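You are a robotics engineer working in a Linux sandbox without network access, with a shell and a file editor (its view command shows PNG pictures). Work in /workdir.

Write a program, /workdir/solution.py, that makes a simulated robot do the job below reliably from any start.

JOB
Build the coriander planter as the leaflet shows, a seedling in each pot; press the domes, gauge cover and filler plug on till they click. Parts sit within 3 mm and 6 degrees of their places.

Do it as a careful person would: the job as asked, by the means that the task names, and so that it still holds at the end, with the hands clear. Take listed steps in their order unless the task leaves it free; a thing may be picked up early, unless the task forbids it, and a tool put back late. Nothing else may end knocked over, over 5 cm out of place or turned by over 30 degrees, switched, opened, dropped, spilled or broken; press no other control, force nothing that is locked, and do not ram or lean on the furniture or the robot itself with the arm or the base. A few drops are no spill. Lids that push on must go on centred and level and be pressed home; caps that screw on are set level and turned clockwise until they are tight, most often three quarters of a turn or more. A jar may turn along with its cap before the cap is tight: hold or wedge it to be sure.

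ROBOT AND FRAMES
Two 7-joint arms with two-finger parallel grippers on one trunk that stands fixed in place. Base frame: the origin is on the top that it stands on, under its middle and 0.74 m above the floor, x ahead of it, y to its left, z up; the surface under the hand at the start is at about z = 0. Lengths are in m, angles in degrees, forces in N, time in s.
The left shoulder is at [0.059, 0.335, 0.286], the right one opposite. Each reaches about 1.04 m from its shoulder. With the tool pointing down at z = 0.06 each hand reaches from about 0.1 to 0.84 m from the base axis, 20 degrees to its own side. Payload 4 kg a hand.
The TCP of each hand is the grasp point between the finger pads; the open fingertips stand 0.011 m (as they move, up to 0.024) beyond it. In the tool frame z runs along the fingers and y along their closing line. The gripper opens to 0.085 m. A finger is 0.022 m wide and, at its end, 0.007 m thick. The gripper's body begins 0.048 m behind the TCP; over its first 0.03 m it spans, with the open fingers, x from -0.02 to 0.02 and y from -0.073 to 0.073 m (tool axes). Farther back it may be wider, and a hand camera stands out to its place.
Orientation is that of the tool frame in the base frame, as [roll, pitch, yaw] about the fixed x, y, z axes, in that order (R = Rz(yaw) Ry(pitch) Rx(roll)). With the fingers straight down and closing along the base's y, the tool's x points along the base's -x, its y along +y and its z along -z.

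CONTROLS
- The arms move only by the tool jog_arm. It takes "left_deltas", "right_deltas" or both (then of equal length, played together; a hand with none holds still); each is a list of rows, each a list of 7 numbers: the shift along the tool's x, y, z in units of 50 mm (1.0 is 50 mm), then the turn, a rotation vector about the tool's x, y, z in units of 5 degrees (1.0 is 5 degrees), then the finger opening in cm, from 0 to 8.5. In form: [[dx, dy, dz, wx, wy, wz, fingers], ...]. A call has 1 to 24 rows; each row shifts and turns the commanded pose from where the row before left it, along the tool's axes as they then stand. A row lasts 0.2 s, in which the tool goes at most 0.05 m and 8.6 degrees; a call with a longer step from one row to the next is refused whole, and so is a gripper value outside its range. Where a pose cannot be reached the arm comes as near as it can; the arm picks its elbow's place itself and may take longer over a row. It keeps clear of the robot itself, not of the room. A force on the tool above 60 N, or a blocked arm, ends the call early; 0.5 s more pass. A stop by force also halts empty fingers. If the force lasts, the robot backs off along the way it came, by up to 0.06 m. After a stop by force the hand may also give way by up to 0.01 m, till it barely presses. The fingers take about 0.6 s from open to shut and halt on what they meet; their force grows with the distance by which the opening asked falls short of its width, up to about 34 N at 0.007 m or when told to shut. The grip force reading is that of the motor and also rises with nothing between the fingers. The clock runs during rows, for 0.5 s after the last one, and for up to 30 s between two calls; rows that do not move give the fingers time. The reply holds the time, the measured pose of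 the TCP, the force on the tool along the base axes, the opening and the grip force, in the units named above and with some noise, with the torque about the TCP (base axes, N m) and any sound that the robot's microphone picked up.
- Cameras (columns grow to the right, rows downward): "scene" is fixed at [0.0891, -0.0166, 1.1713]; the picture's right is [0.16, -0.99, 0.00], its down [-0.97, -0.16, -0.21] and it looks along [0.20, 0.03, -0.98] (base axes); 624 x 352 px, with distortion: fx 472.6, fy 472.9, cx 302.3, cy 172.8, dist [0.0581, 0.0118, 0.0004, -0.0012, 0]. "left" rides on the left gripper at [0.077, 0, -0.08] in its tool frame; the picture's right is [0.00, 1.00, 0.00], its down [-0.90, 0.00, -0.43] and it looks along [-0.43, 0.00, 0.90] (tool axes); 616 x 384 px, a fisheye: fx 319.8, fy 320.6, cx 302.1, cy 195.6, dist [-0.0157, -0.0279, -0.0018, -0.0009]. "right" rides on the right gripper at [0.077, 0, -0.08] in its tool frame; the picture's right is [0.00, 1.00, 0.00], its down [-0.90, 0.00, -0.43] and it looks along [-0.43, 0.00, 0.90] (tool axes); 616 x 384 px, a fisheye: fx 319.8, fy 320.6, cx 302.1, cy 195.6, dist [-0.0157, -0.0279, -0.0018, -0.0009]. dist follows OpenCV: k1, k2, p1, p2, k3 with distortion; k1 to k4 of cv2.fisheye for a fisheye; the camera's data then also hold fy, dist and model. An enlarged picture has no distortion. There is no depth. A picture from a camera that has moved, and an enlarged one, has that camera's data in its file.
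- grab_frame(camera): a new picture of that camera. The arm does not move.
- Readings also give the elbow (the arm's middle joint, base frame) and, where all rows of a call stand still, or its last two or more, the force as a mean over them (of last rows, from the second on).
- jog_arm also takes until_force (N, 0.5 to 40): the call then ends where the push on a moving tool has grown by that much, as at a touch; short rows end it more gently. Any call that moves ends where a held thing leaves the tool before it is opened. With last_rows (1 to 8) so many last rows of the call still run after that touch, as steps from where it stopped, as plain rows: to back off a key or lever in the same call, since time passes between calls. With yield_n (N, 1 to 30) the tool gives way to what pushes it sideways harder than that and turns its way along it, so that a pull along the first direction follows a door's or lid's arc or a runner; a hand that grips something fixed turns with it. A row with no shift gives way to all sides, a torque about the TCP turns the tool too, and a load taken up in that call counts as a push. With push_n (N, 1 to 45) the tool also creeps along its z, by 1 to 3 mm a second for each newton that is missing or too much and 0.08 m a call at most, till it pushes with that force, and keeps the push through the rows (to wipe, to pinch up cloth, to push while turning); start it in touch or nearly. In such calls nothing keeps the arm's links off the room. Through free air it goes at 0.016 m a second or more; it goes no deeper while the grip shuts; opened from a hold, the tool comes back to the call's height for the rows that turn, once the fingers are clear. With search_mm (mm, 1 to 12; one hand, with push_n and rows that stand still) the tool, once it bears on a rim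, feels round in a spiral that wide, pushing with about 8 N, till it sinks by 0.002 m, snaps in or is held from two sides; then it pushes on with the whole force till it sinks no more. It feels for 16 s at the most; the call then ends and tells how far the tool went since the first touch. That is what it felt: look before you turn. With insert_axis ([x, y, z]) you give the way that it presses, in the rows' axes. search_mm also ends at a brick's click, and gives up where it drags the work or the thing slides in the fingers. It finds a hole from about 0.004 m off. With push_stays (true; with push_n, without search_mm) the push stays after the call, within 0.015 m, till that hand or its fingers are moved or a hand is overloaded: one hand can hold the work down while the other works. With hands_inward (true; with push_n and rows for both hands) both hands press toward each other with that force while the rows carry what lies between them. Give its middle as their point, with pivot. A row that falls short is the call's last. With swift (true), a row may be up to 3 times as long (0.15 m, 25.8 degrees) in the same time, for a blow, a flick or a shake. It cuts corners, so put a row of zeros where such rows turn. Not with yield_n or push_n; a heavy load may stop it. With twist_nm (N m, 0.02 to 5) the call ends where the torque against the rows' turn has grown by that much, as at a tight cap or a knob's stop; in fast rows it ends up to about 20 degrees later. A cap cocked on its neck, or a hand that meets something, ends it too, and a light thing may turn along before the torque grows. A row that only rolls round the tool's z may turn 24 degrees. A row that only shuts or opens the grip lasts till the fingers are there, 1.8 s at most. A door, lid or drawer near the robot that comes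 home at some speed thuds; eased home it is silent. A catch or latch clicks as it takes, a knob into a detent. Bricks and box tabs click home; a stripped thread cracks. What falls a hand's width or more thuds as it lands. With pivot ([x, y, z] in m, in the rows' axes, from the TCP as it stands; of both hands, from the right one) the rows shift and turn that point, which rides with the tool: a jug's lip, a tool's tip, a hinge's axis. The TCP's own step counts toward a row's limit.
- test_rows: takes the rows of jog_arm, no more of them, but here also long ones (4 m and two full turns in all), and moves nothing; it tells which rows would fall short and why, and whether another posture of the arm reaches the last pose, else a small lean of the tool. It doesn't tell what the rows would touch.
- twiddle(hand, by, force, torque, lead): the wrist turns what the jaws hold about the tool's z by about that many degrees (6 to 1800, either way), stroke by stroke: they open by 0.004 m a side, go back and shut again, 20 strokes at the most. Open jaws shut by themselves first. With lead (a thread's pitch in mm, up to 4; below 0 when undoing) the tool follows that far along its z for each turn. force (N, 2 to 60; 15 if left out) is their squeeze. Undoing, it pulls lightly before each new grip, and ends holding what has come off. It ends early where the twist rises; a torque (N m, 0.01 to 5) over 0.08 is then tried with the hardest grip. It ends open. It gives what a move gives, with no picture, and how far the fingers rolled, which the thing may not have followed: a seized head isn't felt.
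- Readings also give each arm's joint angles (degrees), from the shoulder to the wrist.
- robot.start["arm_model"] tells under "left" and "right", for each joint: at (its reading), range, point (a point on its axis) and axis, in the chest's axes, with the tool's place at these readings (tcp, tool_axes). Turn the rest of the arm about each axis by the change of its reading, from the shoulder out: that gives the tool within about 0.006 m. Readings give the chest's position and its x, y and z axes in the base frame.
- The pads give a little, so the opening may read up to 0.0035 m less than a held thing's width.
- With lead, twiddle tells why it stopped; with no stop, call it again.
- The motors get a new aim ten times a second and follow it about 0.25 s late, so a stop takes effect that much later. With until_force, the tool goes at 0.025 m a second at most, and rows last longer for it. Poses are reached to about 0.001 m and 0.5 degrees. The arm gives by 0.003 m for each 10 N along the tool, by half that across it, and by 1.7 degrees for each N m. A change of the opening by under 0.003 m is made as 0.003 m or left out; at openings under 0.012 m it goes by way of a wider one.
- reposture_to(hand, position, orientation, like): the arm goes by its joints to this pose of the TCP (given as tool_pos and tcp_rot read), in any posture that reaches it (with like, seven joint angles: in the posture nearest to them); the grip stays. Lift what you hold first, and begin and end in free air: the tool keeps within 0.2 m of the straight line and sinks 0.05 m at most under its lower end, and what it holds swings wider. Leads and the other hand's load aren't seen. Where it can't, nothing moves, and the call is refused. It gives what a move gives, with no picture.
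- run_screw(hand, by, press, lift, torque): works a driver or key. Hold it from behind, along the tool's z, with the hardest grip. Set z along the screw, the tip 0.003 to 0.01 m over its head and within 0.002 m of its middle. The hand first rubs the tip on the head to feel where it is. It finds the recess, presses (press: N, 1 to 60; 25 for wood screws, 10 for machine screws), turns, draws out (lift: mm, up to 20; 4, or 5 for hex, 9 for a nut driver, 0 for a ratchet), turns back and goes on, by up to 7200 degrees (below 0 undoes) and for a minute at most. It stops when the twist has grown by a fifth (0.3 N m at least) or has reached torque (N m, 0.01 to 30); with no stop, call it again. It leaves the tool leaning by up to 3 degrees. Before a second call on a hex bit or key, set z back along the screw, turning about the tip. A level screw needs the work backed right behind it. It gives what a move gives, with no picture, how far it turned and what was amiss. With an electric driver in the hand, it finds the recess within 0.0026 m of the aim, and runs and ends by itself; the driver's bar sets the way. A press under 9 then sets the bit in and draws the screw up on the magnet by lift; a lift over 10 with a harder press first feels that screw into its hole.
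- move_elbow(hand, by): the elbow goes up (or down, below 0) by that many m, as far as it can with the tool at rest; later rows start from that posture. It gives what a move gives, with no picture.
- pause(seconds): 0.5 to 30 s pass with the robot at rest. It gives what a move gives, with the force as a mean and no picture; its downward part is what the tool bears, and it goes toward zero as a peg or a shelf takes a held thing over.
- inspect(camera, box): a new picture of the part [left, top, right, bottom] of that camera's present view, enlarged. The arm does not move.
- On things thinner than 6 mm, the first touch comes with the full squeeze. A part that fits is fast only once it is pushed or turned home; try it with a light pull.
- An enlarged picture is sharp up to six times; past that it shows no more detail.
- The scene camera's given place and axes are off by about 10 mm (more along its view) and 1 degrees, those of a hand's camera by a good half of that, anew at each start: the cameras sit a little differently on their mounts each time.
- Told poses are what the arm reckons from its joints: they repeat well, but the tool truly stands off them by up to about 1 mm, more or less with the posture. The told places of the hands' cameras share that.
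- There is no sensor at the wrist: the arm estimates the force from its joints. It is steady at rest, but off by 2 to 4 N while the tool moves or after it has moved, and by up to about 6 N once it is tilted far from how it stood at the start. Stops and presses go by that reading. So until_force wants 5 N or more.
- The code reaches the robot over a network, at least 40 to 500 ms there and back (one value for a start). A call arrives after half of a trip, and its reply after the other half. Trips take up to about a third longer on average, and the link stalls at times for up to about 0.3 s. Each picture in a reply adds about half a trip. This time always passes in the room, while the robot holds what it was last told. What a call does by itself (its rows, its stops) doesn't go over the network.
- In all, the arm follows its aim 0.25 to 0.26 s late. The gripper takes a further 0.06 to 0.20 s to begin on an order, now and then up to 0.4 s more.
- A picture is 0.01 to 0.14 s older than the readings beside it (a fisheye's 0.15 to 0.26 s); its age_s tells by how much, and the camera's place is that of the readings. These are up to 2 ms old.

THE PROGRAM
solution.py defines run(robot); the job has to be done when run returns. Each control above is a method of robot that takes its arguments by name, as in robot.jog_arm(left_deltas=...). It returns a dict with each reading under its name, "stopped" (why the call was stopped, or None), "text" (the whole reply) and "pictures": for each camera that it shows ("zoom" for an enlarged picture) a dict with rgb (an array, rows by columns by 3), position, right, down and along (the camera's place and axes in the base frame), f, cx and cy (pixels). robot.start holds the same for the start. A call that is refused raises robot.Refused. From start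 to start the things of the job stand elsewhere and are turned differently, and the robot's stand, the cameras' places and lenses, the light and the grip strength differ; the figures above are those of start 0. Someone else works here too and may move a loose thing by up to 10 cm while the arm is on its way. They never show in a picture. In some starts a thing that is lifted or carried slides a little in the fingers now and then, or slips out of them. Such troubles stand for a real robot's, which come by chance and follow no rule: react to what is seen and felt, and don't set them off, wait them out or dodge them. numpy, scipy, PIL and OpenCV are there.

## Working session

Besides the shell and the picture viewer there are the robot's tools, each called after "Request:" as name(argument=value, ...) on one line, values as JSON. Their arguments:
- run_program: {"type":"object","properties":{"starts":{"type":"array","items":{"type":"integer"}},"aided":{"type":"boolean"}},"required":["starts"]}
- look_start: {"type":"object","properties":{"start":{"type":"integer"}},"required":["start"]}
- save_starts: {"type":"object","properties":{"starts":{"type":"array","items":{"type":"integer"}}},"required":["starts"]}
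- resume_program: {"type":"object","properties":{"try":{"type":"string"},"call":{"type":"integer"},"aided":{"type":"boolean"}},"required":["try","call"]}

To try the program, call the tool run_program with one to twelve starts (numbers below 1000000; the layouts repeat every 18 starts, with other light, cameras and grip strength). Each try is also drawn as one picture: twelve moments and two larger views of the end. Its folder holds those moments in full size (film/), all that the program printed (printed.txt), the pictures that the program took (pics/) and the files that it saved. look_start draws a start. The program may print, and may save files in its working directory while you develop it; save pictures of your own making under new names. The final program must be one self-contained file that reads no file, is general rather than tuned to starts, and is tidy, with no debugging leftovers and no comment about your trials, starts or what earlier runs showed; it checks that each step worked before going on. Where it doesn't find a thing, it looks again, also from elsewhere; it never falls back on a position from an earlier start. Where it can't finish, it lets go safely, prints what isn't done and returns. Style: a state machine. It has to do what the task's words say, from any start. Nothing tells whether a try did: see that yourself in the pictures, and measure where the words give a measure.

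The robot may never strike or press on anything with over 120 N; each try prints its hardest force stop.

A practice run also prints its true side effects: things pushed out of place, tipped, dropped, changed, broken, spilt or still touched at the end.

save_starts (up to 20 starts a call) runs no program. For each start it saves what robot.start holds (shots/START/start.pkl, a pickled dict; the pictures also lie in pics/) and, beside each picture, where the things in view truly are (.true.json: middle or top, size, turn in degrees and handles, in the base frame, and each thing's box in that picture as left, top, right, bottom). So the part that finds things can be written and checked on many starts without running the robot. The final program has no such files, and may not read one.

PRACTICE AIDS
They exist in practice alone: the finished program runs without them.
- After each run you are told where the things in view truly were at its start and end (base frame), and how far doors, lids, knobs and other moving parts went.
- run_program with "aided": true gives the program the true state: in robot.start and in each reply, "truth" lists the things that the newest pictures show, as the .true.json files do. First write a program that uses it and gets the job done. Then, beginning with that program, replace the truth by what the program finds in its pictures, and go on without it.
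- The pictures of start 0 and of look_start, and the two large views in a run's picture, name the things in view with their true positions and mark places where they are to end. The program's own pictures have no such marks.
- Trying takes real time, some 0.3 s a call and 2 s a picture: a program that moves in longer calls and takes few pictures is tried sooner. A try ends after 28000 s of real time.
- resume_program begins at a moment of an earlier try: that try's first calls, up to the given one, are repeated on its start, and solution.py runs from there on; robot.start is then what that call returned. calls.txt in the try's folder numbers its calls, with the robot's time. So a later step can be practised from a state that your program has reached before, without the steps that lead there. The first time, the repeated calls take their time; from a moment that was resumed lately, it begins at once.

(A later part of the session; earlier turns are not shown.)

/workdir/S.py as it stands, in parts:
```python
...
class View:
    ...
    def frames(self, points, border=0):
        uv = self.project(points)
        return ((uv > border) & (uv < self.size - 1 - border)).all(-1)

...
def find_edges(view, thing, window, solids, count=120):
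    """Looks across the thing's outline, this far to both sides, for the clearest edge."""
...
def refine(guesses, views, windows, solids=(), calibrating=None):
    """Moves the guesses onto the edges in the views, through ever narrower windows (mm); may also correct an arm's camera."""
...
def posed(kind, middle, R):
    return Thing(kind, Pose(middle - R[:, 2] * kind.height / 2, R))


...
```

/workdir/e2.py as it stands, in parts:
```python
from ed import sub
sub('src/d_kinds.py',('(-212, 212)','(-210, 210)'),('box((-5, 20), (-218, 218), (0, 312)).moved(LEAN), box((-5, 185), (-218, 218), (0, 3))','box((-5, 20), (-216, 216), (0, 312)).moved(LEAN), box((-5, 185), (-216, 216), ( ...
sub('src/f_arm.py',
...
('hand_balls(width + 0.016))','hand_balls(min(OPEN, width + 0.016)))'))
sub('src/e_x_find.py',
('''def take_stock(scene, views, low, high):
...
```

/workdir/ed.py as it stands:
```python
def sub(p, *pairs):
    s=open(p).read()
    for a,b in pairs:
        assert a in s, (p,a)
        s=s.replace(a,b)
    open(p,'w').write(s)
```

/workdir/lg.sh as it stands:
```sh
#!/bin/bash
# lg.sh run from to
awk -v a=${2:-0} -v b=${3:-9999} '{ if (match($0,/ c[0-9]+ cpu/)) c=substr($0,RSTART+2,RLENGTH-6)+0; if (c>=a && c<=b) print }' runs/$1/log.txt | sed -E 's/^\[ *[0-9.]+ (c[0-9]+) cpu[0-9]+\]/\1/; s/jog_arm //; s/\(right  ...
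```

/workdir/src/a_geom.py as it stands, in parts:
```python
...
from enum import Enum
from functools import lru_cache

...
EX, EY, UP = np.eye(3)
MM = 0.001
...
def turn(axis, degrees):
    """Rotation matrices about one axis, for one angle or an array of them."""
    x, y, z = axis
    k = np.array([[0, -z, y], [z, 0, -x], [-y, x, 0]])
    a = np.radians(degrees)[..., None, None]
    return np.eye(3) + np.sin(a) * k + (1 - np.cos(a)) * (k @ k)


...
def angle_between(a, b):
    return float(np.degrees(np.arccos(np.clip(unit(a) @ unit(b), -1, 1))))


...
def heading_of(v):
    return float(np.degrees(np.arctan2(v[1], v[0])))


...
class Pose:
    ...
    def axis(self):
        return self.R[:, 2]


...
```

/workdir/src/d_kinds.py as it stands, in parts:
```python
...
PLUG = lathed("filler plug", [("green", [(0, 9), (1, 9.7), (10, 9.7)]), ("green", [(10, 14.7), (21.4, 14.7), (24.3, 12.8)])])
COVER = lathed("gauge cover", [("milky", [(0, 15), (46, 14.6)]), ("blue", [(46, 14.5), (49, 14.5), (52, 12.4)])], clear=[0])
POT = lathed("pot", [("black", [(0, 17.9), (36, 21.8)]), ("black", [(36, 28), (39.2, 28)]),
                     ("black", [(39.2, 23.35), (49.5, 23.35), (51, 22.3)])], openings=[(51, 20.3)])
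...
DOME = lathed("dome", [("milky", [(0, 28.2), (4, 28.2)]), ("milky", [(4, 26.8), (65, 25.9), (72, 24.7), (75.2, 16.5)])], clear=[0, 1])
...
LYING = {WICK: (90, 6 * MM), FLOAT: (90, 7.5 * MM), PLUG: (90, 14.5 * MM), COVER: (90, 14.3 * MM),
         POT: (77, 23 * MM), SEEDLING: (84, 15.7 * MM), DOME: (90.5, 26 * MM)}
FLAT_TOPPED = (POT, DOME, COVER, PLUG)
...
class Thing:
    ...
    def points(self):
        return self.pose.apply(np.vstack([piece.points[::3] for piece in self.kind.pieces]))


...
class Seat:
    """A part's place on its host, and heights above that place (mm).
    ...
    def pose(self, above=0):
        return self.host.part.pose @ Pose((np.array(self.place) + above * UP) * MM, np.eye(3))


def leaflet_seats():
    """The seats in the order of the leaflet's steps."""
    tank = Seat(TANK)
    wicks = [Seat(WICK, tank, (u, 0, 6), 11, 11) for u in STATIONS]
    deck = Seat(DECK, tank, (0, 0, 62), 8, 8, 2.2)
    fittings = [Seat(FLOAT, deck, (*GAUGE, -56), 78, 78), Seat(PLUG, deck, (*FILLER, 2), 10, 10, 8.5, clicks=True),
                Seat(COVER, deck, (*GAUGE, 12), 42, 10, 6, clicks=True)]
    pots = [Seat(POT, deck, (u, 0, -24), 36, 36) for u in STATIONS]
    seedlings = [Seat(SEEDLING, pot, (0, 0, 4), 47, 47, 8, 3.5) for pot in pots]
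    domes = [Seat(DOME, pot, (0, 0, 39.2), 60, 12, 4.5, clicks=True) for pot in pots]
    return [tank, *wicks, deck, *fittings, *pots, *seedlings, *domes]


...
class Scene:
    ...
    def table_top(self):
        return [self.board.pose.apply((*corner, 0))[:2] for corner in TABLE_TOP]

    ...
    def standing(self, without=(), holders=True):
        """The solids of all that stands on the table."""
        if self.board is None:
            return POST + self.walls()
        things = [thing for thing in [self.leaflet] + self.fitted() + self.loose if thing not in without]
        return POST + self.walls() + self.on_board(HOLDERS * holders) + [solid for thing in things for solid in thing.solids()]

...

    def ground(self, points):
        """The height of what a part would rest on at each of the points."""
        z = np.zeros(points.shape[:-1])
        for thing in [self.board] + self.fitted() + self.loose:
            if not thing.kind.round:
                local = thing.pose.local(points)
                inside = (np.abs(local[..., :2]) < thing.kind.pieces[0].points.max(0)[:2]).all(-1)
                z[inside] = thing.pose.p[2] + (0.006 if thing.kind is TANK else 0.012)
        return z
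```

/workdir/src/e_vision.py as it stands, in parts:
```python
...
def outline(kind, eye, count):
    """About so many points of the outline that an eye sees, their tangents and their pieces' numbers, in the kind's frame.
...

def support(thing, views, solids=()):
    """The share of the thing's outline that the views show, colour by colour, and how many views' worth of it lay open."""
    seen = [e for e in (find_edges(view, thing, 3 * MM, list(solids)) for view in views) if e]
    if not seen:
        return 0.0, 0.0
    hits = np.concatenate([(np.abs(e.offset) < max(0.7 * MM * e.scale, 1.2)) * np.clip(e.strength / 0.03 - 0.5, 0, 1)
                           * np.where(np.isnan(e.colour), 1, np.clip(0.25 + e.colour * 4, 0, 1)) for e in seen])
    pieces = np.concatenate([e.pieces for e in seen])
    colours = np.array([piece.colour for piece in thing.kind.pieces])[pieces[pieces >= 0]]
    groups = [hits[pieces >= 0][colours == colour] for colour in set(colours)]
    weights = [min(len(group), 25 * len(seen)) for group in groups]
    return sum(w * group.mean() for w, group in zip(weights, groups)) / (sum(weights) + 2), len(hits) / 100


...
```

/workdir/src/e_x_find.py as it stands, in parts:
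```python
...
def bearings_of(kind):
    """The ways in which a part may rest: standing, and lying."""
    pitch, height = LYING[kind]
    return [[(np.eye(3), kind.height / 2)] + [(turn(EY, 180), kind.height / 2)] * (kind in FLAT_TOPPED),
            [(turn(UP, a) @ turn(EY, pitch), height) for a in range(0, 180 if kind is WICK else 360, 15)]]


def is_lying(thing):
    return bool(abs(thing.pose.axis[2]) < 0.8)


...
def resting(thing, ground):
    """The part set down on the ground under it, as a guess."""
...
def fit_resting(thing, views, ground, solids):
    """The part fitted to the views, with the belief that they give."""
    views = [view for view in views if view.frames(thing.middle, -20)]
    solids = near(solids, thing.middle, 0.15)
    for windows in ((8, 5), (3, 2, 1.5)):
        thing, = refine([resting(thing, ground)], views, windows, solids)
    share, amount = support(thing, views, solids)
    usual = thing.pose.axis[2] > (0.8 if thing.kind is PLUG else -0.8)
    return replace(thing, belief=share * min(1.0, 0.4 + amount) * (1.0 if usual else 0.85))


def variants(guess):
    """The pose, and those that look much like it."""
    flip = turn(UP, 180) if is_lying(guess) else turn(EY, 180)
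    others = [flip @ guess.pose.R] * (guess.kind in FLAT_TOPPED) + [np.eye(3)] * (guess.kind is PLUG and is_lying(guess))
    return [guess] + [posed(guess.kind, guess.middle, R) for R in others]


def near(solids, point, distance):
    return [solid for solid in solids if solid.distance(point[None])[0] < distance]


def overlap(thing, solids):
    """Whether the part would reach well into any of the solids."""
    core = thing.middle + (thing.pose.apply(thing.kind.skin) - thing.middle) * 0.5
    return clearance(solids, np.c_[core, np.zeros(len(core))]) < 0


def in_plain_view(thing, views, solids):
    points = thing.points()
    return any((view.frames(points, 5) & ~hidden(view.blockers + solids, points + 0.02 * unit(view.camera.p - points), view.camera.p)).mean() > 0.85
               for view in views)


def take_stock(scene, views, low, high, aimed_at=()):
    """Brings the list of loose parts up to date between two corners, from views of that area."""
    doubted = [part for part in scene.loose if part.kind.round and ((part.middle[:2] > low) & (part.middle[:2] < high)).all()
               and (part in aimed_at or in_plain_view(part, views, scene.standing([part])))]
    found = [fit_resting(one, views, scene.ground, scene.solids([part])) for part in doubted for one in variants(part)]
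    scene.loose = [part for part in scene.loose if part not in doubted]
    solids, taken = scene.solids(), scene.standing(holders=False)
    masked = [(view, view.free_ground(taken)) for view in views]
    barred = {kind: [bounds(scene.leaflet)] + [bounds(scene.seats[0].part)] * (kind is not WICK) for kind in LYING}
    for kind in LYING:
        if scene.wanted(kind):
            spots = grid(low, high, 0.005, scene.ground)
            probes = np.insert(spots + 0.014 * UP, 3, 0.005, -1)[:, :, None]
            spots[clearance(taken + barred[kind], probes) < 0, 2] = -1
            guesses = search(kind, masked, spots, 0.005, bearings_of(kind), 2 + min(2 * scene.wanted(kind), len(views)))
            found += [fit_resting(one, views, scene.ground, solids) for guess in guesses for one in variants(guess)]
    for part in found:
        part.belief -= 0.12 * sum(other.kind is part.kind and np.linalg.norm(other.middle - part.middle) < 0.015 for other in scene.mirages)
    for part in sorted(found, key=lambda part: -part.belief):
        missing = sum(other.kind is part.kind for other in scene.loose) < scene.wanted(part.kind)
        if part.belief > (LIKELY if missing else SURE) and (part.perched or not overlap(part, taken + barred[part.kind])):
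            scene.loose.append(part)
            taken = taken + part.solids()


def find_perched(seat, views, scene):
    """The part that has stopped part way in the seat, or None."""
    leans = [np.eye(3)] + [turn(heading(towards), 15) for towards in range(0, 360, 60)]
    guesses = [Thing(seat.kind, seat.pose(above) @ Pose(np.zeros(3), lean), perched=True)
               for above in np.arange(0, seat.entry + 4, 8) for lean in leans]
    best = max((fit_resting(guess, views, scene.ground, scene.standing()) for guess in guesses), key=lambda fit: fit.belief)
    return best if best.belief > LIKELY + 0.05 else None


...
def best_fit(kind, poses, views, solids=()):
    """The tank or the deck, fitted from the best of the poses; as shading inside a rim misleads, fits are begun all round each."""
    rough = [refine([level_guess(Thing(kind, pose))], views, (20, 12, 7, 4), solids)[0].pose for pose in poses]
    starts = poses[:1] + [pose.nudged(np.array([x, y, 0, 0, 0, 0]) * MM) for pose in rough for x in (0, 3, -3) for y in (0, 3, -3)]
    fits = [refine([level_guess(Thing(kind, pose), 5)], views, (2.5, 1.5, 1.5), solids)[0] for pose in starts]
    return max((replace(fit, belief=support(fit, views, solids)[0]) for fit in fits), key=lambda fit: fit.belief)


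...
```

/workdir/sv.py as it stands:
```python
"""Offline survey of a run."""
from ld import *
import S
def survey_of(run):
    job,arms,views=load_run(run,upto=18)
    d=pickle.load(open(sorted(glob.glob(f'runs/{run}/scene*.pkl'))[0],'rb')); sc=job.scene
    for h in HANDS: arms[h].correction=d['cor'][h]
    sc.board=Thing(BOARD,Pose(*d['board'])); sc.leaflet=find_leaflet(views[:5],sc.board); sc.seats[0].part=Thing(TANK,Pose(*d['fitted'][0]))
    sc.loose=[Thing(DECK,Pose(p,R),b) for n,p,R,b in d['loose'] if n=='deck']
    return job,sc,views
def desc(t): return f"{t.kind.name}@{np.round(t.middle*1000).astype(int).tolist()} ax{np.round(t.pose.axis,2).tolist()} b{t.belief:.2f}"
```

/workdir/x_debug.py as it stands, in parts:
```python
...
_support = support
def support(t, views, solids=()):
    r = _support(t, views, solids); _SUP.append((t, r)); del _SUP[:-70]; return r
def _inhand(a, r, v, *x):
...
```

```bash
cd /workdir && W=200 ./lg.sh 021_start82 263 333 | grep -v "^c[0-9]* {} " | head -70; grep -h "in hand" runs/021*/log.txt runs/020*/log.txt | grep -oE ' b0\.[0-9]' | sort | uniq -c
```

```text
c263 aim filler plug@[259, -529, 14] ax[-0.05, -1.0, 0.01] b0.65 shift [-0.0, -0.1, 0.0] all 0.80 close 0.91/0.9
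c266 {'until_force': 9} [258.3, -536.3, 26.9] F [1.1, 1.1, 2.9] gap 0.0459 
c267 shut 28.3 32.4
c268 held filler plug@[259, -529, 14] ax[-0.05, -1.0, 0.01] b0.65 gap 28.3 w 29.4 open 45.4 cost 8.0 tilt 1 slant 90 foot [-20.0, -0.0, 12.8] ax [ 1. 0. -0.]
c268 RESET right 
c270 in hand foot [-20.2, 0.7, 12.9] ax [ 1. -0.001 0.021] b0.88 
c271 {'until_force': 7} [389.5, -236.4, 47.5] F [-0.4, 1.6, 2.3] gap 0.0283 
c272 {'until_force': 5} [389.5, -236.8, 38.3] F [-0.1, -0.3, 2.6] gap 0.0283 stopped in row 12 : touch
c272 let go [392.3, -217.0, 25.1] rel seat [-3.0, 176.1, -50.9] 
c274 CHOOSE right 
c274 APPROACH right filler plug@[390, -229, 27] ax[-0.17, -0.98, 0.0] b1.00
c278 GRASP right filler plug@[391, -232, 24] ax[0.0, 0.0, 1.0] b0.67
c280 aim filler plug@[390, -231, 24] ax[0.0, -0.0, 1.0] b0.67 shift [-1.0, 0.3, 0.0] all 0.53 close 0.42/0.7
c283 {'until_force': 9} [387.5, -227.3, 43.7] F [0.2, 2.6, 2.1] gap 0.0451 
c284 shut 31.9 33.0
c285 held filler plug@[390, -231, 24] ax[0.0, -0.0, 1.0] b0.67 gap 31.9 w 29.4 open 45.4 cost 4.0 tilt 20 slant 20 foot [-6.8, -0.0, 31.6] ax [ 0.342 -0. -0.94 ]
c285 RESET right 
c287 in hand foot [-6.3, -0.0, 31.7] ax [ 0.34 0. -0.94] b0.39 39 38 30 8 15
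c288 {'until_force': 7} [387.6, -204.2, 52.5] F [0.5, -0.3, 1.8] gap 0.0319 
c289 {'until_force': 5} [387.8, -204.8, 43.5] F [0.5, 0.9, 2.7] gap 0.0319 stopped in row 12 : touch
c289 let go [390.2, -208.9, 11.6] rel seat [-11.1, 174.0, -64.4] 
c291 CHOOSE right 
c292 APPROACH left filler plug@[390, -209, 24] ax[0.0, -0.0, 1.0] b1.00
c296 GRASP left filler plug@[391, -210, 24] ax[-0.0, -0.0, 1.0] b0.51
c298 aim filler plug@[391, -210, 24] ax[-0.0, 0.0, 1.0] b0.51 shift [0.1, -0.1, 0.0] all 0.49 close 0.48/0.7
c301 {'until_force': 9} [391.7, -209.5, 47.6] F [1.2, 0.1, 0.3] gap 0.0459 
c302 shut 30.0 33.0
c303 held filler plug@[391, -210, 24] ax[-0.0, 0.0, 1.0] b0.51 gap 30.0 w 29.4 open 45.4 cost 0.0 tilt 0 slant 0 foot [0.0, 0.0, 35.8] ax [ 0. 0. -1.]
c303 CARRY left 
c305 seat [215.6, -220.8, 75.9] yaw -90.11 b0.74
c306 in hand foot [1.7, 0.2, 35.6] ax [-0.011 -0. -1. ] b0.56 56 37 45 44 18
c307 {'until_force': 8} [216.4, -219.2, 133.0] F [0.7, 0.2, 0.9] gap 0.03 
c307 INSERT left 
c308 seat [215.4, -221.5, 76.0] yaw -90.09 b0.57
c308 in hand foot [2.0, 0.4, 36.0] ax [-0.022 -0.001 -1. ] b0.57 53 40 41 9 19
c309 {'until_force': 7} [216.2, -221.5, 125.4] F [0.8, 0.5, -0.1] gap 0.03 
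c310 {'until_force': 6} [216.7, -220.2, 119.5] F [1.3, 0.1, 1.6] gap 0.03 stopped in row 7 : touch
c310 PRESS left 
c311 {'push_n': 28} [216.6, -220.9, 118.2] F [-1.2, 8.5, 28.0] gap 0.0297 
c315 {'push_n': 40} [216.1, -222.3, 110.3] F [-3.5, 11.7, 40.3] gap 0.0297 
c318 AGAIN does not click -1.6
c319 INSERT left 
c320 {'until_force': 7} [215.5, -221.0, 131.6] F [1.1, 0.8, -1.6] gap 0.0291 
c321 seat [215.7, -222.6, 76.0] yaw -90.03 b0.59
c321 in hand foot [1.8, 0.3, 24.1] ax [-0.013 -0.001 -1. ] b0.60 4 15 11 7 5
c322 {'until_force': 7} [217.4, -221.5, 113.8] F [1.1, 1.4, -0.2] gap 0.0291 
c323 {'until_force': 6} [217.2, -221.7, 111.0] F [-0.1, 1.4, -0.3] gap 0.0291 stopped in row 5 : touch
c324 {'push_n': 12, 'search_mm': 4} [213.4, -219.6, 111.3] F [0.8, -0.1, -0.2] gap 0.0291 the left tool went since the first touch: [-0.004, 0.0018, 0.0004] | stopped in row 5 : it sank and bears agai
c324 AGAIN does not go in 11.2
c325 INSERT left 
c326 seat [213.9, -222.1, 76.0] yaw -90.32 b0.68
c326 in hand foot [1.4, 0.4, 23.7] ax [-0.011 -0.001 -1. ] b0.50 50 22 13 10 9
c327 {'until_force': 7} [214.8, -221.3, 112.9] F [1.0, -0.1, 0.3] gap 0.0291 
c328 {'until_force': 6} [215.0, -221.4, 110.7] F [1.1, 0.5, 0.1] gap 0.0291 stopped in row 5 : touch
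c329 {'push_n': 12, 'search_mm': 4} [211.7, -220.0, 110.6] F [0.9, -7.5, 6.9] gap 0.0283 the left tool went since the first touch: [-0.0032, 0.0016, 0.0001]
c331 AGAIN does not go in 11.4
c331 SETBACK insert the filler plug does not go in
c331 RECOVER left 
c332 RESET left 
c332 SETBACK reset the left arm finds no clear way
c332 RECOVER left 
c333 RESET left 
c333 SETBACK reset the left arm finds no clear way
c333 RECOVER left 
      3  b0.0
      8  b0.3
     69  b0.4
    219  b0.5
    182  b0.6
    186  b0.7
    150  b0.8
     75  b0.9
```

```bash
cd /workdir && export OMP_NUM_THREADS=1 && python3 - <<'E'
from ed import sub
sub('src/d_kinds.py',
('''    def ground(self, points):
        """The height of what a part would rest on at each of the points."""''','''    def ground(self, points, inset=0.0):
        """The height of what a part would rest on at each of the points, with the edges of all steps set in by so much."""'''),
('thing.kind.pieces[0].points.max(0)[:2]).all(-1)','thing.kind.pieces[0].points.max(0)[:2] - inset).all(-1)'),
('Seat(DOME, pot, (0, 0, 39.2), 60, 12, 4.5, clicks=True)','Seat(DOME, pot, (0, 0, 40), 59, 11.2, 3.7, clicks=True)'))
sub('src/a_geom.py',('from functools import lru_cache','from functools import lru_cache, partial'))
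sub('src/e_x_find.py',
('''    views = [view for view in views if view.frames(thing.middle, -20)]
    solids = near(solids, thing.middle, 0.15)
    for windows in ((8, 5), (3, 2, 1.5)):
        thing, = refine([resting(thing, ground)], views, windows, solids)
    share, amount = support(thing, views, solids)
    usual = thing.pose.axis[2] > (0.8 if thing.kind is PLUG else -0.8)
    return replace(thing, belief=share * min(1.0, 0.4 + amount) * (1.0 if usual else 0.85))


def variants(guess):
    """The pose, and those that look much like it."""
    flip = turn(UP, 180) if is_lying(guess) else turn(EY, 180)
    others = [flip @ guess.pose.R] * (guess.kind in FLAT_TOPPED) + [np.eye(3)] * (guess.kind is PLUG and is_lying(guess))
    return [guess] + [posed(guess.kind, guess.middle, R) for R in others]
''','''    views = [view for view in views if view.frames(thing.middle, -20)]
    solids, fits = near(solids, thing.middle, 0.15), []
    at_edge = thing.kind.round and np.ptp([ground(thing.points(), inset) for inset in (0.006, -0.006)]) > MM
    for inset in (0.003, -0.003) if at_edge else (0,):
        fit = thing
        for windows in ((8, 5), (3, 2, 1.5)):
            fit, = refine([resting(fit, partial(ground, inset=inset))], views, windows, solids)
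        share, amount = support(fit, views, solids)
        usual = fit.pose.axis[2] > (0.8 if fit.kind is PLUG else -0.8)
        fits.append(replace(fit, belief=share * min(1.0, 0.4 + amount) * (1.0 if usual else 0.88)))
    return likeliest(fits)


def likeliest(things):
    return max(things, key=lambda thing: thing.belief)


def look_alikes(guess):
    """Other ways of resting that look much like the guess."""
    kind, pitch, towards = guess.kind, LYING[guess.kind][0], heading_of(guess.pose.axis)
    lying = [turn(UP, towards + by) @ turn(EY, pitch) for by in range(0, 360, {PLUG: 45, POT: 45, DOME: 180, COVER: 180}.get(kind, 360))]
    upright = [R for R, _ in bearings_of(kind)[0]]
    ways = lying + upright if kind is PLUG else lying if is_lying(guess) else upright
    return [posed(kind, guess.middle, R) for R in ways if angle_between(R[:, 2], guess.pose.axis) > 4]


def identify(guess, views, ground, solids):
    """The part fitted to the views in the way of resting that suits them best."""
    fit = fit_resting(guess, views, ground, solids)
    others = look_alikes(guess) if guess.kind.round and 0.15 < fit.belief < 0.85 else []
    return likeliest([fit] + [fit_resting(other, views, ground, solids) for other in others])
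'''),
('found = [fit_resting(one, views, scene.ground, scene.solids([part])) for part in doubted for one in variants(part)]','found = [identify(part, views, scene.ground, scene.solids([part])) for part in doubted]'),
('found += [fit_resting(one, views, scene.ground, solids) for guess in guesses for one in variants(guess)]','found += [identify(guess, views, scene.ground, solids) for guess in guesses]'),
('best = max((fit_resting(guess, views, scene.ground, scene.standing()) for guess in guesses), key=lambda fit: fit.belief)','best = likeliest(fit_resting(guess, views, scene.ground, scene.standing()) for guess in guesses)'),
('return max((replace(fit, belief=support(fit, views, solids)[0]) for fit in fits), key=lambda fit: fit.belief)','return likeliest(replace(fit, belief=support(fit, views, solids)[0]) for fit in fits)'))
E
python3 build.py x_debug.py
cat > t47.py <<'E'
"""survey: all candidates with colour contrast"""
from sv import *
import sys
def contrast(p,views,solids):
    views=[v for v in views if v.frames(p.middle,-20)]
    E=[e for e in (find_edges(v,p,3*MM,near(solids,p.middle,.15)) for v in views) if e]
    return np.nanmedian(np.concatenate([e.colour[e.pieces>=0] for e in E]))
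for run in sys.argv[1:]:
    job,sc,views=survey_of(run); t=time.time(); V=views[5:9]+views[14:18]; solids=sc.solids()
    S.SURE=0.36; S.LIKELY=0.36
    take_stock(sc,V,*sc.table_top())
    print(run,f'{time.time()-t:.0f}s',' | '.join(k.name+' '+' '.join(f'{p.belief*100:.0f}/{contrast(p,V,solids)*100:.0f}'+('L' if is_lying(p) else '') for p in sc.loose if p.kind is k) for k in LYING),flush=True)
E
(timeout 570 python3 t47.py $(ls runs | grep '^021_' | grep -v 82) > tmp/o1.txt 2>&1 &) ; timeout 560 python3 t47.py $(ls runs | grep -E '^020_') > tmp/o2.txt 2>&1; sleep 10; cat tmp/o1.txt tmp/o2.txt
```

```text
021_start56 39s wick 94/70 92/72 91/70 90/71 41/3L 39/29L 38/10 37/11 | float 80/78 | filler plug 59/45 | gauge cover 89/71L | pot 83/83L 82/83L 79/92 73/104 43/19L | seedling 82/73 79/67 77/68 75/73 | dome 91/137L 85/128L 84/262L 62/82L 49/39L
021_start59 38s wick 93/68 79/73L 78/70 70/70 41/12 37/27L | float 58/68 | filler plug 73/57 | gauge cover 76/79L | pot 87/95L 83/103 80/90 66/75L 46/24L 41/10L | seedling 86/70L 84/69 81/67 67/58 53/25 | dome 88/131L 78/105L 73/179L 49/196L
021_start62 37s wick 91/65 90/64 88/60 79/76 38/10 37/21L | float 63/47 | filler plug 60/57 | gauge cover 85/57L | pot 93/92 88/89 87/79 71/66L 38/25L | seedling 90/69L 86/76 81/74 81/65 43/14L 39/9L | dome 91/131L 88/100L 85/75L 82/117L 53/22L 38/20
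021_start66 33s wick 94/66 89/64 80/64 67/60 41/9 | float 74/55 41/25 | filler plug 78/61 | gauge cover 89/76L | pot 88/80L 85/93 82/97 81/71L | seedling 79/64L 74/61 68/80 66/59 42/39L 37/27L | dome 90/77L 89/99L 86/83L 73/47L 42/20 42/25L
021_start67 35s wick 88/65 83/65 79/75 73/64 | float 73/67 | filler plug 78/60 | gauge cover 88/63L 56/36L | pot 93/84L 83/101 77/119 66/69L | seedling 90/71L 81/71L 78/77 68/105 44/15L 36/10 | dome 94/126L 83/65L 81/132L 81/127L
021_start68 41s wick 95/81 93/73 91/72 85/85L 40/18L | float 74/69 37/5L | filler plug 71/60 | gauge cover 75/95L | pot 94/112 89/101L 86/96 81/125 37/15L | seedling 82/65 82/73 80/67 67/89 37/10 | dome 96/71L 85/100L 81/83L 38/21
021_start69 37s wick 82/70 81/63 80/69 72/63 48/14 44/29L | float 56/52 | filler plug 60/51 | gauge cover 71/61L | pot 90/96 87/94 85/77 82/77L | seedling 91/64L 81/54 78/61 75/72 38/9L | dome 82/76L 81/198 79/89L 73/96L
021_start70 40s wick 88/75 86/75 85/78 78/76 39/4 | float 75/74 | filler plug 60/51 | gauge cover 76/59L | pot 84/87 83/91L 82/92 82/94 | seedling 89/71L 86/70L 84/77 74/59 36/7L | dome 92/175L 82/144L 75/108L 39/21L 39/18L
020_start55 39s wick 94/75 89/72 89/83 63/70 39/10 | float 78/72 | filler plug 75/45 | gauge cover 82/54L | pot 88/105 83/108 79/95 66/88L | seedling 87/76 84/75L 83/67 79/70 | dome 91/126L 91/173 82/76L 71/56L 40/25L
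020_start57 43s wick 93/69 91/67 88/77 88/65 46/11 45/4L | float 63/62 | filler plug 77/59 | gauge cover 56/42L | pot 85/84 82/84 81/87 70/94L | seedling 89/63L 83/65L 81/81 70/64 40/16L | dome 90/107L 88/110L 87/78L 65/56L 47/44L 42/27L
020_start58 43s wick 69/68 68/67 66/60 57/66 45/12 | float 67/69 36/6L | filler plug 56/60 | gauge cover 77/99L | pot 78/102 76/90 73/115 71/98L | seedling 71/68 70/88 57/65L 57/74 | dome 72/211 68/252 54/109L 54/72L 41/138L 38/34 36/36L
020_start60 34s wick 96/78 95/84 86/67 75/71 44/27L 43/3L 40/12 | float 76/67 | filler plug 80/55 | gauge cover 83/70L 46/38L | pot 98/84 81/78L 81/88 75/87 | seedling 91/71L 86/66L 78/65L 75/77 | dome 92/133L 91/135L 85/125L 44/19L 42/49L 41/27L 37/40
020_start61 43s wick 93/71 86/67 85/58 77/68 40/4 | float 78/62 | filler plug 77/59 | gauge cover 78/86L 44/29L | pot 88/103 85/82 85/98 83/95 | seedling 88/72 87/72 85/59 75/57 | dome 96/212 91/97L 89/70L 78/67L 44/43 37/38L
020_start63 34s wick 89/72 83/81 73/66 70/75 46/6L 43/7 41/10 40/11 | float 73/68 | filler plug 75/56 | gauge cover 97/98L | pot 96/90L 91/91L 86/112 84/92 | seedling 87/67 85/84 80/64 68/67 | dome 80/80L 79/126L 74/100L 49/49L 37/19L
020_start64 39s wick 97/76 96/80 93/81 72/75 41/10 36/33L | float 78/77 43/13L | filler plug 71/49L | gauge cover 86/63L | pot 89/90 84/95 83/101 75/90L | seedling 95/72L 81/70 75/80 62/90 47/55L | dome 93/105L 93/144L 90/129L 56/44L 45/22L 41/52L
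020_start65 41s wick 88/64 83/64 83/67 75/78 45/7L 45/11 40/11 | float 73/66 46/17 37/7 37/1L | filler plug 72/62 | gauge cover 75/69L 38/27 | pot 82/82 73/83 68/97 63/52L | seedling 85/57L 65/70 61/57 52/71 | dome 91/132L 86/142L 86/94L 74/80L 41/23L 38/18 37/19L 36/16
```

```bash
cd /workdir && export OMP_NUM_THREADS=1 && python3 - <<'E'
from ed import sub
sub('src/e_vision.py',
('''def support(thing, views, solids=()):
    """The share of the thing's outline that the views show, colour by colour, and how many views' worth of it lay open."""''',
'''def support(thing, views, solids=(), contrast=0.0):
    """The share of the thing's outline that the views show, colour by colour, and how many views' worth of it lay open.

    The share is cut where the colour falls off by less than the given contrast across the outline."""'''),
('''    return sum(w * group.mean() for w, group in zip(weights, groups)) / (sum(weights) + 2), len(hits) / 100''',
'''    share = sum(w * group.mean() for w, group in zip(weights, groups)) / (sum(weights) + 2)
    steps = np.concatenate([e.colour for e in seen])
    if contrast and not np.isnan(steps).all():
        share *= np.clip(np.nanmedian(steps) / contrast, 0.55, 1)
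    return share, len(hits) / 100'''))
sub('src/e_x_find.py',('share, amount = support(fit, views, solids)\n        usual','share, amount = support(fit, views, solids, 0.42)\n        usual'))
sub('x_debug.py',('def support(t, views, solids=()):\n    r = _support(t, views, solids)','def support(t, views, solids=(), contrast=0):\n    r = _support(t, views, solids, contrast)'))
E
python3 build.py x_debug.py; for r in 020_start60 021_start68 021_start70 020_start58; do echo $r; sed -n 1,30p runs/$r/log.txt | grep dome; grep -E "aim dome|SEARCH" runs/$r/log.txt | cut -c1-100 | head -14; done; cat t37.py t38.py; ls runs/021_start70
```

```text
020_start60
  dome@[306, -297, 38] ax[-0.08, -1.0, 0.01] b0.92
  dome@[532, -385, 37] ax[-0.87, 0.5, -0.02] b0.89
  dome@[417, -369, 38] ax[0.52, -0.86, -0.01] b0.85
  dome@[103, -142, 27] ax[-0.01, -1.0, -0.0] b0.42
[1095.7 c577 cpu185]     aim dome@[305, -297, 38] ax[-0.09, -1.0, -0.01] b0.92 shift [-0.1, 0.3, -0.
[1119.6 c588 cpu189]     aim dome@[305, -297, 39] ax[-0.09, -1.0, -0.02] b0.65 shift [-0.1, -0.2, 0.
[1156.1 c606 cpu194]     aim dome@[451, -197, 49] ax[-0.0, 0.0, 1.0] b0.95 shift [0.2, 0.6, -0.1] al
[1198.0 c632 cpu198]     aim dome@[532, -385, 38] ax[-0.88, 0.48, 0.0] b0.85 shift [-0.0, -0.1, -0.0
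[1251.3 c656 cpu209]     aim dome@[452, -79, 49] ax[0.0, -0.0, 1.0] b0.86 shift [-0.1, -0.1, -0.2] a
[1315.8 c688 cpu214]     aim dome@[416, -370, 38] ax[0.52, -0.85, -0.0] b0.75 shift [-0.2, -0.1, 0.0
[1346.0 c705 cpu219]     aim dome@[449, -237, 49] ax[-0.0, -0.0, 1.0] b0.90 shift [-0.3, -0.0, -0.0]
[1393.7 c732 cpu222]     aim dome@[97, -141, 26] ax[-0.24, 0.97, -0.01] b0.77 shift [-0.4, 0.6, -0.4
[1428.1 c750 cpu227]     aim dome@[451, -97, 49] ax[-0.0, 0.0, 1.0] b0.84 shift [0.1, 0.0, -0.0] all
021_start68
  dome@[165, -402, 34] ax[0.98, 0.11, 0.14] b0.96
  dome@[514, -339, 37] ax[-0.87, -0.5, -0.0] b0.84
  dome@[446, -255, 38] ax[0.98, -0.18, -0.01] b0.81
[ 305.3 c127 cpu83]     aim dome@[173, -236, 34] ax[-0.95, 0.1, -0.29] b0.69 shift [0.0, -0.1, -0.0]
[ 994.2 c460 cpu177] SEARCH right 
[ 995.6 c462 cpu178] SEARCH right 
[1004.6 c468 cpu182] SEARCH right 
[1008.9 c470 cpu182] SEARCH right 
[1020.5 c476 cpu185] SEARCH right 
[1024.7 c478 cpu186] SEARCH right 
[1028.3 c480 cpu187] SEARCH right 
[1032.2 c482 cpu188] SEARCH right 
[1039.0 c484 cpu189] SEARCH right 
[1043.2 c486 cpu189] SEARCH right 
[1064.2 c495 cpu195] SEARCH right 
[1085.3 c502 cpu200] SEARCH right 
[1120.7 c517 cpu206] SEARCH right 
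021_start70
  dome@[514, -528, 23] ax[0.8, 0.6, -0.01] b0.92
  dome@[562, -237, 28] ax[0.56, -0.82, -0.13] b0.81
  dome@[426, -266, 36] ax[0.66, -0.75, -0.0] b0.75
020_start58
  dome@[483, -332, 50] ax[0.0, 0.0, 1.0] b0.72
  dome@[317, -332, 49] ax[0.0, -0.0, 1.0] b0.68
  dome@[391, -311, 38] ax[-0.31, -0.95, -0.06] b0.54
  dome@[182, -459, 37] ax[-0.98, 0.18, -0.11] b0.50
[ 244.4 c110 cpu72]     aim dome@[317, -333, 50] ax[0.0, 0.0, 1.0] b0.76 shift [-0.1, 0.1, 0.2] all 
[1143.4 c602 cpu212]     aim dome@[429, -573, 38] ax[-0.0, -0.0, 1.0] b0.82 shift [-0.2, -0.0, 0.1] 
[1162.8 c613 cpu216]     aim dome@[428, -571, 38] ax[-0.0, -0.0, 1.0] b0.77 shift [-1.4, 1.5, 0.1] a
[1229.7 c644 cpu227]     aim dome@[483, -335, 50] ax[-0.0, -0.0, 1.0] b0.79 shift [-0.0, 0.1, 0.0] a
[1280.1 c673 cpu232]     aim dome@[391, -314, 39] ax[-0.33, -0.94, -0.03] b0.81 shift [-0.6, -0.5, 0
[1310.6 c690 cpu236]     aim dome@[448, -213, 50] ax[-0.0, -0.0, 1.0] b0.87 shift [0.1, 0.2, 0.1] al
[1360.6 c717 cpu240]     aim dome@[182, -456, 41] ax[-0.98, 0.19, 0.03] b0.62 shift [0.3, 0.5, 0.0] 
[1390.4 c734 cpu243]     aim dome@[429, -286, 40] ax[0.17, 0.99, -0.01] b0.91 shift [-0.2, 0.4, 0.3]
[1423.3 c751 cpu247]     aim dome@[449, -174, 49] ax[0.0, 0.0, 1.0] b0.70 shift [-0.1, 0.1, 0.0] all
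from ld import *
import sys
run=sys.argv[1]; tgt=np.array(eval(sys.argv[2]))/1000
job,arms,views=load_run(run,upto=18)
d=pickle.load(open(sorted(glob.glob(f'runs/{run}/scene*.pkl'))[0],'rb')); board=Pose(*d['board'])
for h in HANDS: arms[h].correction=d['cor'][h]
ims=[]
for i,v in enumerate(views):
    if v.frames(tgt,10) and not hidden(v.blockers,tgt[None],v.camera.p)[0]:
        u,w=v.project(tgt).astype(int); im=np.pad(v.rgb[:,:,::-1],((120,120),(120,120),(0,0)))[w:w+240,u:u+240].copy()
        cv2.putText(im,str(i),(3,15),0,0.5,(0,0,255),1); ims.append(im)
mont(ims,'tmp/a.jpg',5,360)
from sv import *
import sys
job,sc,views=survey_of(sys.argv[1]); tgt=np.array(eval(sys.argv[2]))/1000; kind=eval(sys.argv[3])
V=views[5:9]+views[14:18]
taken=sc.standing(holders=False); masked=[(v,v.free_ground(taken)) for v in V]
spots=grid(*sc.table_top(),0.005,sc.ground)
barred=[bounds(sc.seats[0].part),bounds(sc.leaflet)]
spots[clearance(taken+barred, np.dstack([spots + 0.014 * UP, np.full(spots.shape[:2], 0.005)])[:, :, None]) < 0, 2] = -1
for k,g in enumerate(search(kind,masked,spots,0.005,bearings_of(kind)[1:],20)):
    print(k,desc(g),[(round(f.belief,2),np.round(f.middle*1000).tolist()) for f in [fit_resting(o,V,sc.ground,sc.solids()) for o in variants(g)]])
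calls.txt
film
film.png
log.txt
o042_look.jpg
o052_hand.jpg
o054_hand.jpg
o059_check.jpg
o063_look.jpg
o073_hand.jpg
o075_hand.jpg
o080_check.jpg
o084_look.jpg
o094_hand.jpg
o096_hand.jpg
o101_check.jpg
o107_look.jpg
o121_hand.jpg
o123_hand.jpg
o128_check.jpg
o146_hand.jpg
o148_hand.jpg
o154_check.jpg
o158_check.jpg
pics
printed.txt
scene038.pkl
solution.py
start.pkl
views.pkl
```

```bash
cd /workdir && export OMP_NUM_THREADS=1 && timeout 100 python3 t37.py 020_start60 97,-141,26; cp tmp/a.jpg tmp/b.jpg; timeout 100 python3 t37.py 021_start68 173,-236,34; python3 -c "
import cv2,numpy as np
a,b=cv2.imread('tmp/b.jpg'),cv2.imread('tmp/a.jpg'); w=max(a.shape[1],b.shape[1])
cv2.imwrite('tmp/a.jpg',np.vstack([np.pad(x,((0,0),(0,w-x.shape[1]),(0,0))) for x in (a,b)]))"; sed -i 's/for f in \[fit_resting(o,V,sc.ground,sc.solids()) for o in variants(g)\]/for f in [identify(g,V,sc.ground,sc.solids())]/' t38.py; timeout 100 python3 t38.py 020_start60 97,-141,26 DOME | head -12;  timeout 100 python3 t38.py 021_start68 97,-141,26 DOME | head -12; grep -A30 -i "truly" runs/021_start70/printed.txt | head -5; ls shots/16 shots/16/pics 2>/dev/null
```

```text
0 dome@[418, -367, 38] ax[0.5, -0.87, -0.01] b0.00 [(np.float64(0.85), [417.0, -369.0, 38.0])]
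1 dome@[528, -387, 38] ax[-0.87, 0.5, -0.01] b0.00 [(np.float64(0.91), [532.0, -385.0, 37.0])]
2 dome@[308, -297, 38] ax[-0.0, -1.0, -0.01] b0.00 [(np.float64(0.92), [306.0, -297.0, 38.0])]
3 dome@[103, -142, 26] ax[-0.0, -1.0, -0.01] b0.00 [(np.float64(0.42), [103.0, -142.0, 27.0])]
4 dome@[333, -562, 26] ax[0.26, -0.97, -0.01] b0.00 [(np.float64(0.15), [332.0, -562.0, 26.0])]
5 dome@[398, 473, 26] ax[1.0, 0.0, -0.01] b0.00 [(np.float64(0.19), [402.0, 475.0, 25.0])]
6 dome@[493, 378, 26] ax[-0.0, -1.0, -0.01] b0.00 [(np.float64(0.16), [493.0, 378.0, 24.0])]
7 dome@[223, 158, 38] ax[-0.0, -1.0, -0.01] b0.00 [(np.float64(0.2), [223.0, 159.0, 40.0])]
8 dome@[148, 303, 26] ax[1.0, 0.0, -0.01] b0.00 [(np.float64(0.26), [150.0, 304.0, 25.0])]
9 dome@[158, -387, 26] ax[-0.0, -1.0, -0.01] b0.00 [(np.float64(0.24), [162.0, -385.0, 26.0])]
10 dome@[148, 208, 26] ax[1.0, 0.0, -0.01] b0.00 [(np.float64(0.15), [148.0, 208.0, 27.0])]
11 dome@[418, -217, 50] ax[0.0, 1.0, -0.01] b0.00 [(np.float64(0.11), [418.0, -220.0, 51.0])]
0 dome@[513, -341, 38] ax[-0.87, -0.5, -0.01] b0.00 [(np.float64(0.85), [514.0, -339.0, 37.0])]
1 dome@[448, -256, 38] ax[0.97, -0.26, -0.01] b0.00 [(np.float64(0.81), [446.0, -255.0, 38.0])]
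2 dome@[143, 284, 26] ax[0.0, 1.0, -0.01] b0.00 [(np.float64(0.19), [138.0, 284.0, 27.0])]
3 dome@[573, -226, 26] ax[-0.97, -0.26, -0.01] b0.00 [(np.float64(0.3), [573.0, -223.0, 26.0])]
4 dome@[418, -116, 50] ax[0.0, 1.0, -0.01] b0.00 [(np.float64(0.19), [417.0, -115.0, 49.0])]
5 dome@[163, -406, 26] ax[1.0, 0.0, -0.01] b0.00 [(np.float64(0.96), [165.0, -402.0, 34.0])]
6 dome@[143, 244, 26] ax[-0.0, -1.0, -0.01] b0.00 [(np.float64(0.16), [140.0, 244.0, 28.0])]
7 dome@[413, 144, 50] ax[0.0, 1.0, -0.01] b0.00 [(np.float64(0.23), [414.0, 143.0, 52.0])]
8 dome@[413, -41, 50] ax[-0.0, -1.0, -0.01] b0.00 [(np.float64(0.23), [416.0, -41.0, 50.0])]
9 dome@[413, 24, 50] ax[0.0, 1.0, -0.01] b0.00 [(np.float64(0.24), [415.0, 21.0, 50.0])]
10 dome@[628, -216, 26] ax[-1.0, 0.0, -0.01] b0.00 [(np.float64(0.34), [629.0, -213.0, 29.0])]
11 dome@[428, -231, 38] ax[0.0, 1.0, -0.01] b0.00 [(np.float64(0.15), [429.0, -233.0, 41.0])]
shots/16:
pics
start.pkl

shots/16/pics:
000_left.json
000_left.png
000_left.true.json
000_right.json
000_right.png
000_right.true.json
000_scene.json
000_scene.png
000_scene.true.json
```

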